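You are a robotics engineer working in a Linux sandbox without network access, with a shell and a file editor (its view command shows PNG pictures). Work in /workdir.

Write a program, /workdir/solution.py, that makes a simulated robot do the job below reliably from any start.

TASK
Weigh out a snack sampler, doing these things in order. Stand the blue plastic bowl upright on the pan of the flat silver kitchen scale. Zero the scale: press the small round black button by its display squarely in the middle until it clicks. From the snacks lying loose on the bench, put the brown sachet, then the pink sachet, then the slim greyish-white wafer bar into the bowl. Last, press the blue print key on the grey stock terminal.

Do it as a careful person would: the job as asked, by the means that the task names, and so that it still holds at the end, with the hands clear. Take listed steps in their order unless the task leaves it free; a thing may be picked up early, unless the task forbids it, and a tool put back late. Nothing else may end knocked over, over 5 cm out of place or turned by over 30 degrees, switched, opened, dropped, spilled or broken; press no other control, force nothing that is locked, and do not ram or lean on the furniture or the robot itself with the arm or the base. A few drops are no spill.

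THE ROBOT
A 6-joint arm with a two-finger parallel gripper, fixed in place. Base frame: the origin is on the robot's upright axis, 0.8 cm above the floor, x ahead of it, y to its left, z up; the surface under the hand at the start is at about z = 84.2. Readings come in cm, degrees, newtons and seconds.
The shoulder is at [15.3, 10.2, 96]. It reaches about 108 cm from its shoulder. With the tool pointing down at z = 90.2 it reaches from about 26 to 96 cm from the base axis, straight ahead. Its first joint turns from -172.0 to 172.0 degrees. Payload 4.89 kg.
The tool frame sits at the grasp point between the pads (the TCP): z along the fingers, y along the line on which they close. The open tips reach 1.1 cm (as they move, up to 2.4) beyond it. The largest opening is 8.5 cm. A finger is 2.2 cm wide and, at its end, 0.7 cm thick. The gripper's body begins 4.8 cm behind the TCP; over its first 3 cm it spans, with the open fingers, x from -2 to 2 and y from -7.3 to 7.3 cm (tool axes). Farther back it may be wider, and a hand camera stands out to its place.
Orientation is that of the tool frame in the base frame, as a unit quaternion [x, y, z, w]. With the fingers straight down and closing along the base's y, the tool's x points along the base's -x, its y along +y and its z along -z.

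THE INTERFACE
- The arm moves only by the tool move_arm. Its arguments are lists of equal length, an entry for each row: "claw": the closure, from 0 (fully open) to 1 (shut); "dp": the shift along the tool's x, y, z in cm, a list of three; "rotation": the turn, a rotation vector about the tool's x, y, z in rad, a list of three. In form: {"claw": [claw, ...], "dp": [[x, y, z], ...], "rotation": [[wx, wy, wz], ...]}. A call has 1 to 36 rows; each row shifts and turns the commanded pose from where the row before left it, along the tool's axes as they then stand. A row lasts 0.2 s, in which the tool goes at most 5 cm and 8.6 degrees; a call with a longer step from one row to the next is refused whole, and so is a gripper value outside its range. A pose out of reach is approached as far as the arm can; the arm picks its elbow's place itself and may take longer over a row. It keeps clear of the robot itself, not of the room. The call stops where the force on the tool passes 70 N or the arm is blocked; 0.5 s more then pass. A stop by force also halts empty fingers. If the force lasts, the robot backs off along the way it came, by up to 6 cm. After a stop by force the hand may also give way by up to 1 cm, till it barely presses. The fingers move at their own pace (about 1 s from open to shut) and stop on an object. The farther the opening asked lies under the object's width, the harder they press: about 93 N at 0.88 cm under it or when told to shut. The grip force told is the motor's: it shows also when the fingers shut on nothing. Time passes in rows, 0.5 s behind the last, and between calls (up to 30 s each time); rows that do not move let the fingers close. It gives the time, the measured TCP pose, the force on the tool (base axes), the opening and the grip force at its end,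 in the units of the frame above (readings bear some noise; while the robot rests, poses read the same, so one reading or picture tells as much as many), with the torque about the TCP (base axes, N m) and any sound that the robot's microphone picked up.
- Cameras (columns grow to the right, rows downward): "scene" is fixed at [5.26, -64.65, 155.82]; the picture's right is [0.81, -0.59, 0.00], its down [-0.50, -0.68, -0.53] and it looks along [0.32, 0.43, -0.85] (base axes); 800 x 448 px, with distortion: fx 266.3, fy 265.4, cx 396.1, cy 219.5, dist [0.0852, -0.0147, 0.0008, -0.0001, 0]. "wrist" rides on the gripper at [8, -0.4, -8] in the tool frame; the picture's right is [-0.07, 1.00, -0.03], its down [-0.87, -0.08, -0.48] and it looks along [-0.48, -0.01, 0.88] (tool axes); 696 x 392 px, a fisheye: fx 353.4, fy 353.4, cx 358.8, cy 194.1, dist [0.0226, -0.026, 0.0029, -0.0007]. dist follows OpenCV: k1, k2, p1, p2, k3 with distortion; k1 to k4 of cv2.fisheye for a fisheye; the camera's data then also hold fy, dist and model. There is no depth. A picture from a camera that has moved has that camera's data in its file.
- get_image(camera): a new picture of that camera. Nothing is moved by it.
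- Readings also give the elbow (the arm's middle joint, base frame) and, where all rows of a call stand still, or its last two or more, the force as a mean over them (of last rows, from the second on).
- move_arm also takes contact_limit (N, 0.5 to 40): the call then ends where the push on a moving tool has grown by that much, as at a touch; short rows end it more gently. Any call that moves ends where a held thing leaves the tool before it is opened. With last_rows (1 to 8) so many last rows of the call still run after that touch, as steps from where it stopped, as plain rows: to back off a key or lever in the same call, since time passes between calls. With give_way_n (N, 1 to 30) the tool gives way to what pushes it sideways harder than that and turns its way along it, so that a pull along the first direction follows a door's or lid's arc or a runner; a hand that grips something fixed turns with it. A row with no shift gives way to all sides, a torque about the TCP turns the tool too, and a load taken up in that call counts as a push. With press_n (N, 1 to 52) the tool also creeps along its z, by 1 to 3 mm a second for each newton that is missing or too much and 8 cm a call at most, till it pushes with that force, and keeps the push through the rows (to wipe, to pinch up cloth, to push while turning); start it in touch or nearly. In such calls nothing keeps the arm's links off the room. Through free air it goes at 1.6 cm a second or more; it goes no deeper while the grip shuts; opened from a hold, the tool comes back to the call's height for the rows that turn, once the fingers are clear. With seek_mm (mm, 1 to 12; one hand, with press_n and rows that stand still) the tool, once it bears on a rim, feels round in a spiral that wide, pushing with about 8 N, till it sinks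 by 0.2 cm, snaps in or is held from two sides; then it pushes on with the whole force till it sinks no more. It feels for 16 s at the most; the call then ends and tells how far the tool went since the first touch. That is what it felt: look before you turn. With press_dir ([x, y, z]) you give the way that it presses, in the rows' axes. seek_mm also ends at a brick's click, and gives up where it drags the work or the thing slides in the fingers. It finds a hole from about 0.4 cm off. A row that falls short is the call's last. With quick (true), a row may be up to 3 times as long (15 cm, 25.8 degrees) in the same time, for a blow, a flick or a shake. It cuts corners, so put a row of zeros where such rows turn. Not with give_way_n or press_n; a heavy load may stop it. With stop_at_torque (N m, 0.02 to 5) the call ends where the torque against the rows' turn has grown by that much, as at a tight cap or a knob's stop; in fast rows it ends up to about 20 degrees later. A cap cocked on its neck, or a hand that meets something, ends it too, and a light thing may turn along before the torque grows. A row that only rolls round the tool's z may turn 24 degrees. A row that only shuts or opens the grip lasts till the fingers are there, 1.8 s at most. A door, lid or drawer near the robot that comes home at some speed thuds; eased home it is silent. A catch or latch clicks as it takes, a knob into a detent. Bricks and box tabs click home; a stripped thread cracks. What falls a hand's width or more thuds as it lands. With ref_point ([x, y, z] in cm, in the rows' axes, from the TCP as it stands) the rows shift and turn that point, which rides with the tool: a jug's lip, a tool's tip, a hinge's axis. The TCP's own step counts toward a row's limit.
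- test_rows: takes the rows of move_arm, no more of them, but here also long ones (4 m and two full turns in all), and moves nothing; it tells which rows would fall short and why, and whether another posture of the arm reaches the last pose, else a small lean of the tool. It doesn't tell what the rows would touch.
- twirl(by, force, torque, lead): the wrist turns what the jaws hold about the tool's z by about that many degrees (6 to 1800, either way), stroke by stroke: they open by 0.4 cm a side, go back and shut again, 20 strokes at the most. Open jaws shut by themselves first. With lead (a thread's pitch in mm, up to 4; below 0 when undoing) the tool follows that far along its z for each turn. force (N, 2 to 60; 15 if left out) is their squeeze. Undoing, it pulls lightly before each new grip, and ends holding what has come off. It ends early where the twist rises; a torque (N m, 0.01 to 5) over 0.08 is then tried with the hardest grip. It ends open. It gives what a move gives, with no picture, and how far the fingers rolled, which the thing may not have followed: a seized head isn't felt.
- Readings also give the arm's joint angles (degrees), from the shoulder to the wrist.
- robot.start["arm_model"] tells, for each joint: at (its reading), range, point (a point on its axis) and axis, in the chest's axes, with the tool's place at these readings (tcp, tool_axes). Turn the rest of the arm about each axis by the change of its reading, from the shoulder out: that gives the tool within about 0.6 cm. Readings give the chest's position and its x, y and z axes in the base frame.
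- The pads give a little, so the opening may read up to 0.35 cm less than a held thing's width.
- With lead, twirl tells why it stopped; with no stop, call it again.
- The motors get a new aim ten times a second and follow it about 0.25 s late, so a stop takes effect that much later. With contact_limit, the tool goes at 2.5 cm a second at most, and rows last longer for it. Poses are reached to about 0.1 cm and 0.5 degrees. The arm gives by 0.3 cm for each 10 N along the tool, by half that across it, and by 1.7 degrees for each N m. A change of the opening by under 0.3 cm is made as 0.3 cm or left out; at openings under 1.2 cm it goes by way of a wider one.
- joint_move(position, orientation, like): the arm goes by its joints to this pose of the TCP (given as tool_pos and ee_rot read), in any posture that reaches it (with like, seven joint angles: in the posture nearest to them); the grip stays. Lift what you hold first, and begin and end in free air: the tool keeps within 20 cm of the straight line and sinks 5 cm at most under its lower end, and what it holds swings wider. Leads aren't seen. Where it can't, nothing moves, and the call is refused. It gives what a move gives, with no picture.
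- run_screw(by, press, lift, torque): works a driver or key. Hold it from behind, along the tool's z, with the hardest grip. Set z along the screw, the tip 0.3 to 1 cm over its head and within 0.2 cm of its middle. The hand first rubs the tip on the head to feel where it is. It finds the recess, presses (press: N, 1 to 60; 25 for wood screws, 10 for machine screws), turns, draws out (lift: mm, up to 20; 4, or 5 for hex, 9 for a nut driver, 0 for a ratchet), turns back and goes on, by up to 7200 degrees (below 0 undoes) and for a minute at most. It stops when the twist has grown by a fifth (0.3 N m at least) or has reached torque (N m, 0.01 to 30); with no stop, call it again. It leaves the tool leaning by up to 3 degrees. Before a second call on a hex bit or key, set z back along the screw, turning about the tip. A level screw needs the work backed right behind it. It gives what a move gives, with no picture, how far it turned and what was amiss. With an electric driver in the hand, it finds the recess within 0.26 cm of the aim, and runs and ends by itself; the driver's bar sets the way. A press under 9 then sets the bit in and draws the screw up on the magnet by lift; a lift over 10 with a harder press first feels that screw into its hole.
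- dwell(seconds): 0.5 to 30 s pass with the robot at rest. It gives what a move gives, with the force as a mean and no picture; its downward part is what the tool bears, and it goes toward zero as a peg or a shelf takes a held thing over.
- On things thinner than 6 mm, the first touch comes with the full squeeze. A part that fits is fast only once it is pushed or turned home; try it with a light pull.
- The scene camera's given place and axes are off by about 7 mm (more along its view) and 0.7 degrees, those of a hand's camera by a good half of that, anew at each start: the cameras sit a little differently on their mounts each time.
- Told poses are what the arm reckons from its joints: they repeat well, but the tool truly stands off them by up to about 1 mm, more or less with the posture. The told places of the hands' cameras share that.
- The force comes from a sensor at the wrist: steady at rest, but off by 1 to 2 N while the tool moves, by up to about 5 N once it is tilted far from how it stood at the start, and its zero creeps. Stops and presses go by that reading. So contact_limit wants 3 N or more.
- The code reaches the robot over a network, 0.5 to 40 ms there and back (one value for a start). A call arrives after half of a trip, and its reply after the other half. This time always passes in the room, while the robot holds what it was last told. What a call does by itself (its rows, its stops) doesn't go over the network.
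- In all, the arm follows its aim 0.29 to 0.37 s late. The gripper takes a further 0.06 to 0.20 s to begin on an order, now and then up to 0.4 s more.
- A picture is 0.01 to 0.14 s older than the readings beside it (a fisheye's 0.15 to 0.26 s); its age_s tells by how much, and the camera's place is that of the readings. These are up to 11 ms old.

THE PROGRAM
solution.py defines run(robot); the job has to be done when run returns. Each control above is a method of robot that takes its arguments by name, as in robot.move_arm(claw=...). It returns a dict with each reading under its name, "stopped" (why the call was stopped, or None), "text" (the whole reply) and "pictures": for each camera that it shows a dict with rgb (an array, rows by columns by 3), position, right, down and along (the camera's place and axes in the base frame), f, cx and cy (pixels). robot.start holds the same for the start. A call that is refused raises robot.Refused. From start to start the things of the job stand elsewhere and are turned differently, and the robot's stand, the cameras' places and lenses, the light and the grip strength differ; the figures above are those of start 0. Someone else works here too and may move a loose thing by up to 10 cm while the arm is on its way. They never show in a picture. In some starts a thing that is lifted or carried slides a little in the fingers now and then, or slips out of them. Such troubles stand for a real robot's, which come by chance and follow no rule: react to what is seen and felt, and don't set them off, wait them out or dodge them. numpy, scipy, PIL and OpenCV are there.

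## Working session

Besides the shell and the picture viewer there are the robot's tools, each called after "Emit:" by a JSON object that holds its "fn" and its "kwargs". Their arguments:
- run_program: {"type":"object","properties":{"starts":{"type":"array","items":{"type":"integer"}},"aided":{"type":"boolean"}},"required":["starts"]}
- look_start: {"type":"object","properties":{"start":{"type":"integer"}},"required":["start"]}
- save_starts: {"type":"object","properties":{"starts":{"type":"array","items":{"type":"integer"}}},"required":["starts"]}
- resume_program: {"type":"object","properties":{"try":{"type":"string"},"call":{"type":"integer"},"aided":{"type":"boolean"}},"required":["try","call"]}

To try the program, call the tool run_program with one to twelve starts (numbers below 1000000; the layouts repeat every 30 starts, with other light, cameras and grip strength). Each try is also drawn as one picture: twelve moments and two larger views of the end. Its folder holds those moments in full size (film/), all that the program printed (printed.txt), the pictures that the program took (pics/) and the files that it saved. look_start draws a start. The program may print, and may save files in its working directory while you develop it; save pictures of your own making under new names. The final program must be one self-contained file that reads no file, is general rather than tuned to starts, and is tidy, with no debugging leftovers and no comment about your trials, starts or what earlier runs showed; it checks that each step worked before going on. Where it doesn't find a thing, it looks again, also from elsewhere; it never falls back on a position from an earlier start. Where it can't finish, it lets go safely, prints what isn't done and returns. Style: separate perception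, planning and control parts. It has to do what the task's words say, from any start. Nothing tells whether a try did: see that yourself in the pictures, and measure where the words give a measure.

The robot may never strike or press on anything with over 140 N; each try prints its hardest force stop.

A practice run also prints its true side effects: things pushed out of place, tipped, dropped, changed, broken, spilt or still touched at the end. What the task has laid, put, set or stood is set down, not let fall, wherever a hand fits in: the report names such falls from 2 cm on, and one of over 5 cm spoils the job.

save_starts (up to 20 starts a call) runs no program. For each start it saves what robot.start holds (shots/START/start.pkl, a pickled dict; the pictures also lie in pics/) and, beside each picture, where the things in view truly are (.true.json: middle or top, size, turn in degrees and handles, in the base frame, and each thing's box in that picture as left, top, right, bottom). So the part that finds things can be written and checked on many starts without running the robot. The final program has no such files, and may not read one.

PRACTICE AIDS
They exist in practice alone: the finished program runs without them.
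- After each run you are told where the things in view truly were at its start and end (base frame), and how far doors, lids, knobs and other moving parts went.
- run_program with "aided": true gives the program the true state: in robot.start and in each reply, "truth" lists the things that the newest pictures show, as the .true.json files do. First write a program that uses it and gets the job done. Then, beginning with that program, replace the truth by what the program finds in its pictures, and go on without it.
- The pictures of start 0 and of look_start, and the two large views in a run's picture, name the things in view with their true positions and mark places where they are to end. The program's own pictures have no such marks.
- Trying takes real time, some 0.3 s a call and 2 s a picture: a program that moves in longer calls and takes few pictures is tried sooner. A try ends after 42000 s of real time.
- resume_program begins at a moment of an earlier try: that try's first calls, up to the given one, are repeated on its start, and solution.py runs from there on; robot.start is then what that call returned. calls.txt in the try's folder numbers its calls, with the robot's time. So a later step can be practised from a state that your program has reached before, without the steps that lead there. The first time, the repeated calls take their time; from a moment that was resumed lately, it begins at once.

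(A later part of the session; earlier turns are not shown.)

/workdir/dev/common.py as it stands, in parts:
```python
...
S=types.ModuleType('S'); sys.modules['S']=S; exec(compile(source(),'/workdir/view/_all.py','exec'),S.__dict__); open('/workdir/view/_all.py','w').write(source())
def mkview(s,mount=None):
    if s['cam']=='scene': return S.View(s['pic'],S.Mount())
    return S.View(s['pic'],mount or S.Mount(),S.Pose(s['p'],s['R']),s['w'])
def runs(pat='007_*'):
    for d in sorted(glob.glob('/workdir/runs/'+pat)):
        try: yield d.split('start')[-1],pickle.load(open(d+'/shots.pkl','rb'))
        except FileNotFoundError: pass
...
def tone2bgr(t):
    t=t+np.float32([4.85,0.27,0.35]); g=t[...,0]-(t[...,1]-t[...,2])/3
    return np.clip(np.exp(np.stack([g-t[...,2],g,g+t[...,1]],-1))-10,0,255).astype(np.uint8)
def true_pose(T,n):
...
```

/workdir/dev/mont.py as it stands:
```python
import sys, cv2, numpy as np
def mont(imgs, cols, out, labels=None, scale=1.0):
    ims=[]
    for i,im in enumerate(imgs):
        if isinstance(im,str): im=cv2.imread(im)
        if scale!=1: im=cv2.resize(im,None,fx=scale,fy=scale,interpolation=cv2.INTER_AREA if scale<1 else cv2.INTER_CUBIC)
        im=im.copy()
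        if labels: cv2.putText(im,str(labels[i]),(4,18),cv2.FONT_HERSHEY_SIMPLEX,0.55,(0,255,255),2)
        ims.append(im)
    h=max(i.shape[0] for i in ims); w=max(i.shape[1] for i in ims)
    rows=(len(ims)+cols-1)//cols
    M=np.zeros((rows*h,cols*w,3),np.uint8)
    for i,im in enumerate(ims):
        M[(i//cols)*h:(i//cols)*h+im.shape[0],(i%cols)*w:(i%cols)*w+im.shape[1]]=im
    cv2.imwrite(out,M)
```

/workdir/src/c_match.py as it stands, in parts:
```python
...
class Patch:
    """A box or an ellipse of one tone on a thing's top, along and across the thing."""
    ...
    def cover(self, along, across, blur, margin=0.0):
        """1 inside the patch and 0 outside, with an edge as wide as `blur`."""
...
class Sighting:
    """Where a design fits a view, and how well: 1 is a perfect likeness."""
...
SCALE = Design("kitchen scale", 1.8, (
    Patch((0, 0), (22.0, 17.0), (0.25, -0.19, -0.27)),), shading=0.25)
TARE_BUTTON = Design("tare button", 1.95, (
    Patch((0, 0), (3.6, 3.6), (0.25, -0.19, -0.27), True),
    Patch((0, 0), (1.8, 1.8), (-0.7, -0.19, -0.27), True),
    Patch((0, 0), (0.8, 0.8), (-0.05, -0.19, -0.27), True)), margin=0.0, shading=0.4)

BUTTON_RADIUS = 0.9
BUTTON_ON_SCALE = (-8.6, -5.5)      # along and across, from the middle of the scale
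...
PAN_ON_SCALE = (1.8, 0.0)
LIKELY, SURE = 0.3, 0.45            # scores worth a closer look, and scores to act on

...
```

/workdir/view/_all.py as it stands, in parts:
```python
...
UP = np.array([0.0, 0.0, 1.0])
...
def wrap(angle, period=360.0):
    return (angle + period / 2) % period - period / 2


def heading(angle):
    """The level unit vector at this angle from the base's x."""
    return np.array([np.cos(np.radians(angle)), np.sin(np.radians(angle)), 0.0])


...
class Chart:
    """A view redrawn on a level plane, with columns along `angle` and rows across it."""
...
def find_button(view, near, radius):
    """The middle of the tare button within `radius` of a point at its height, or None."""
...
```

View /workdir/view/a.png

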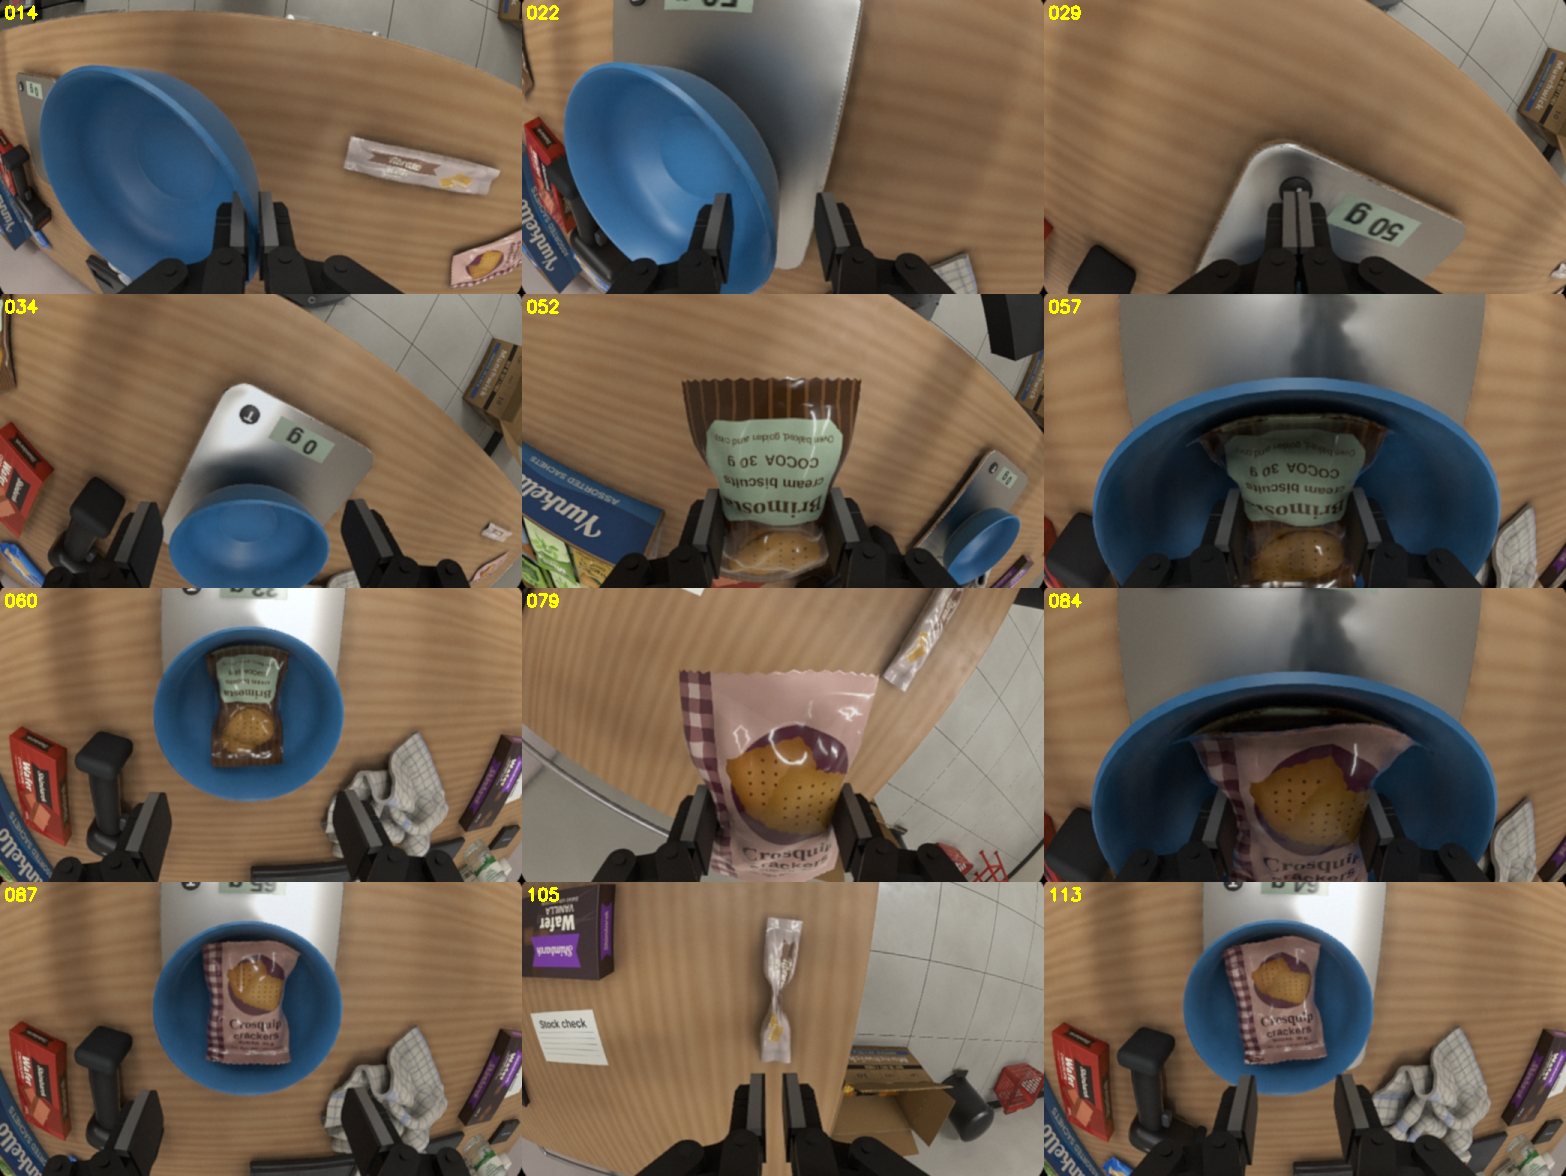

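```bash
cd /workdir/dev && cat > t_disp.py <<'EOF'
from common import *
ims=[];lab=[]
for i,sh in runs():
    T=sh[-1]['truth']; b=np.array(T['kitchen scale tare button']['handles'][0])-[0,0,.15]; _,a=true_pose(T,'scale')
    for k,s in enumerate([s for s in sh if s['tag']=='cal']):
        if k not in (0,1,3): continue
        v=mkview(s); p=S.find_button(v,b,3)
        ch=S.Chart(v,p+5.5*S.heading(a+90),(9,3.5),0.06,a+90)
        ims.append(tone2bgr(ch.tone)[:,::-1]); lab.append(f'{i} {k}')
        ins=(abs(ch.along)<2.7)&(abs(ch.along)>2.1)&(abs(ch.across)<1.1); out=(abs(ch.along)<4.3)&(abs(ch.along)>3.4)&(abs(ch.across)<1.5)
        print(i,k,np.median(ch.tone[ins],0),np.median(ch.tone[out],0))
mont(ims,6,'/workdir/view/a.png',lab,0.85)
EOF
python t_disp.py
```

```text
60 0 [ 0.42 -0.25 -0.3 ] [ 0.57 -0.19 -0.34]
60 1 [ 0.23 -0.25 -0.26] [ 0.32 -0.17 -0.3 ]
60 3 [ 0.24 -0.25 -0.26] [ 0.4  -0.17 -0.3 ]
61 0 [ 0.37 -0.27 -0.24] [ 0.53 -0.21 -0.29]
61 1 [ 0.17 -0.27 -0.21] [ 0.26 -0.19 -0.26]
61 3 [ 0.15 -0.26 -0.21] [ 0.35 -0.19 -0.27]
62 0 [ 0.48 -0.23 -0.24] [ 0.58 -0.19 -0.26]
62 1 [ 0.25 -0.24 -0.2 ] [ 0.33 -0.16 -0.25]
62 3 [ 0.21 -0.23 -0.21] [ 0.36 -0.18 -0.24]
63 0 [ 0.3  -0.24 -0.25] [ 0.43 -0.18 -0.29]
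63 1 [ 0.16 -0.24 -0.21] [ 0.24 -0.16 -0.26]
63 3 [ 0.12 -0.24 -0.22] [ 0.3  -0.16 -0.27]
65 0 [ 0.43 -0.25 -0.26] [ 0.57 -0.2  -0.3 ]
65 1 [ 0.27 -0.26 -0.22] [ 0.33 -0.17 -0.26]
65 3 [ 0.21 -0.25 -0.21] [ 0.36 -0.17 -0.26]
66 0 [ 0.36 -0.27 -0.27] [ 0.52 -0.2  -0.34]
66 1 [ 0.24 -0.28 -0.23] [ 0.32 -0.17 -0.29]
66 3 [ 0.13 -0.27 -0.22] [ 0.28 -0.17 -0.3 ]
67 0 [ 0.42 -0.26 -0.24] [ 0.59 -0.2  -0.28]
67 1 [ 0.27 -0.28 -0.2 ] [ 0.33 -0.18 -0.25]
67 3 [ 0.2  -0.27 -0.21] [ 0.36 -0.18 -0.26]
68 0 [ 0.42 -0.26 -0.29] [ 0.52 -0.2  -0.34]
68 1 [ 0.33 -0.27 -0.25] [ 0.41 -0.18 -0.3 ]
68 3 [ 0.31 -0.26 -0.25] [ 0.5  -0.19 -0.31]
69 0 [ 0.43 -0.26 -0.25] [ 0.57 -0.21 -0.31]
69 1 [ 0.28 -0.26 -0.21] [ 0.38 -0.18 -0.27]
69 3 [ 0.22 -0.25 -0.22] [ 0.39 -0.18 -0.28]
70 0 [ 0.44 -0.33 -0.31] [ 0.61 -0.27 -0.37]
70 1 [ 0.29 -0.34 -0.27] [ 0.37 -0.24 -0.32]
70 3 [ 0.22 -0.33 -0.26] [ 0.39 -0.24 -0.32]
71 0 [ 0.34 -0.23 -0.29] [ 0.44 -0.17 -0.33]
71 1 [ 0.17 -0.23 -0.26] [ 0.24 -0.15 -0.28]
71 3 [ 0.16 -0.23 -0.27] [ 0.29 -0.16 -0.3 ]
72 0 [ 0.29 -0.29 -0.18] [ 0.44 -0.23 -0.24]
72 1 [ 0.11 -0.29 -0.14] [ 0.21 -0.2  -0.2 ]
72 3 [ 0.09 -0.29 -0.14] [ 0.27 -0.21 -0.21]
```

View /workdir/view/a.png

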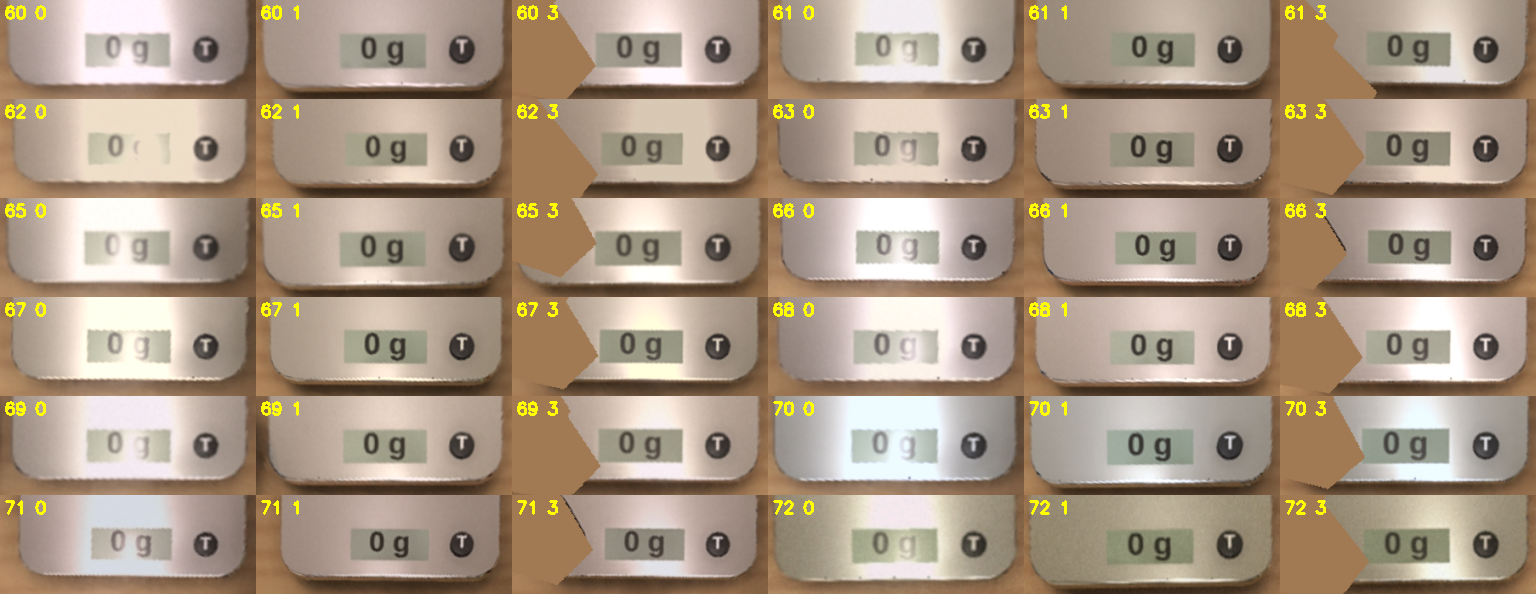

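```bash
cd /workdir && python - <<'EOF'
import re
s=open('src/c_match.py').read()
old=s[s.index('BUTTON_RADIUS = 0.9'):s.index('LIKELY, SURE')]
s=s.replace(old,'''DISPLAY = Patch((0, 0), (5.8, 2.4), (0.2, -0.26, -0.22))

BUTTON_RADIUS = 0.9
BUTTON_ON_SCALE = np.array([-8.6, -5.5])    # along and across, from the middle of the scale
DISPLAY_ON_SCALE = np.array([-8.6, -0.2])
PAN_ON_SCALE = np.array([1.8, 0.0])
''').replace('shading=0.4)\n\nDISPLAY','shading=0.4)\nDISPLAY')
open('src/c_match.py','w').write(s)
EOF
cat > src/e_checks.py <<'EOF'
@dataclass(frozen=True)
class Scale:
    """The scale's place: its button, and the compass angle from its display to its pan."""
    button: np.ndarray
    angle: float

    def spot(self, place):
        return Sighting(self.button, self.angle, 1.0).spot(*(place - BUTTON_ON_SCALE))

    @property
    def pan(self):
        return self.spot(PAN_ON_SCALE) - UP * (TARE_BUTTON.height - SCALE.height)

    def display_chart(self, view, cell):
        return Chart(view, self.spot(DISPLAY_ON_SCALE), np.divide(DISPLAY.size, 2) + 0.7,
                     cell, self.angle + 90)


def find_scale(view, near, radius):
    """The scale, from its button near a point and the greenish display beside it, or None."""
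    button = find_button(view, near, radius)
    if button is None:
        return None

    def contrast(angle):
        chart = Scale(button, angle).display_chart(view, 0.15)
        green = chart.tone[..., 2] - chart.tone[..., 1]
        inside = DISPLAY.cover(chart.along, chart.across, 0.1) > 0.5
        sides = [green[~inside & (chart.across * side > 0)].mean() for side in (-1, 1)]
        return (green[inside].mean() - np.mean(sides) - 0.25 * np.ptp(sides)) * chart.seen.mean()

    scores = gaussian_filter1d([contrast(angle) for angle in range(360)], 2.0, mode="wrap")
    return Scale(button, wrap(float(np.argmax(scores)))) if scores.max() > 0.04 else None


def reading_width(view, scale):
    """How wide the text in the scale's display is, or None if it can't be made out."""
    chart = scale.display_chart(view, 0.06)
    inside = DISPLAY.cover(chart.along, chart.across, 0.06, -0.2) > 0.5
    brightness = cv2.GaussianBlur(chart.tone[..., 0], (0, 0), 1.0)
    ink = cv2.morphologyEx(brightness, cv2.MORPH_BLACKHAT, np.ones((15, 15))) * inside
    if ink.max() < 0.2 or not chart.seen[inside].all():
        return None
    return float(np.ptp(chart.along[0, (ink > 0.4 * ink.max()).sum(0) >= 3]))


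EOF
cd dev && cat > t_disp.py <<'EOF'
from common import *
import time
for i,sh in list(runs())+list(runs('00[45]*')):
    T=sh[-1]['truth']; b=np.array(T['kitchen scale tare button']['handles'][0])-[0,0,.15]; _,a=true_pose(T,'scale')
    o=[]
    for k,s in enumerate([s for s in sh if s['tag']=='cal'] or sh[:8]):
        v=mkview(s); t0=time.time(); sc=S.find_scale(v,b,3); dt=time.time()-t0
        if sc is None: o.append('None'); continue
        w=S.reading_width(v,sc)
        o.append(f'{S.wrap(sc.angle-a):+.0f} w{w if w is None else round(w,1)}')
    print(i,' | '.join(o),'%.2f'%dt)
EOF
python t_disp.py
```

```text
60 +0 w2.9 | +1 w2.9 | +0 w2.9 | +0 w2.9 | +0 w2.9 | +0 w2.8 | +0 w4.4 0.11
61 -1 w2.8 | +0 w2.8 | +0 w2.8 | -1 w2.9 | -1 w2.8 | -1 w2.8 | -1 w2.6 0.11
62 None | +1 w2.8 | +0 w2.7 | +0 w2.8 | +0 w2.8 | +0 wNone | +0 w2.8 0.11
63 None | +1 w2.8 | +0 w2.9 | +0 w2.9 | +0 w2.9 | -1 w2.8 | +0 w2.8 0.12
65 +0 w2.9 | +1 w2.9 | +0 w2.9 | +0 w2.9 | +0 w2.9 | +0 w2.8 | +1 w2.2 0.12
66 -1 w2.8 | +0 w2.7 | +0 w2.8 | +0 w2.8 | +0 w2.8 | +0 wNone | +0 w2.6 0.12
67 None | +0 w2.8 | +0 w2.8 | +0 w2.8 | +0 w2.8 | +0 w2.7 | None 0.11
68 None | +1 w2.8 | +0 w2.8 | +1 w2.8 | +0 w2.9 | +0 w2.8 | +1 w2.9 0.11
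69 +0 w2.9 | +1 w2.8 | +0 w2.8 | +0 w2.8 | -1 w2.9 | +0 w2.7 | +0 w2.7 0.11
70 +0 w2.9 | +1 w2.9 | +1 w2.9 | +0 w2.9 | +0 w2.9 | +0 w2.8 | +0 w2.8 0.11
71 None | +0 w2.6 | +0 w2.6 | +0 w2.7 | +0 w2.6 | -1 w2.6 | None 0.11
72 +1 w1.0 | +2 w2.9 | +1 w2.9 | +1 w2.9 | +1 w2.9 | +1 wNone | +0 w2.9 0.11
0 None | None | +0 w2.9 | +1 w2.9 | None | None | None | None 0.00
4 None | None | None | None | None | +1 w2.9 | +0 w2.5 | +0 w2.6 0.11
```

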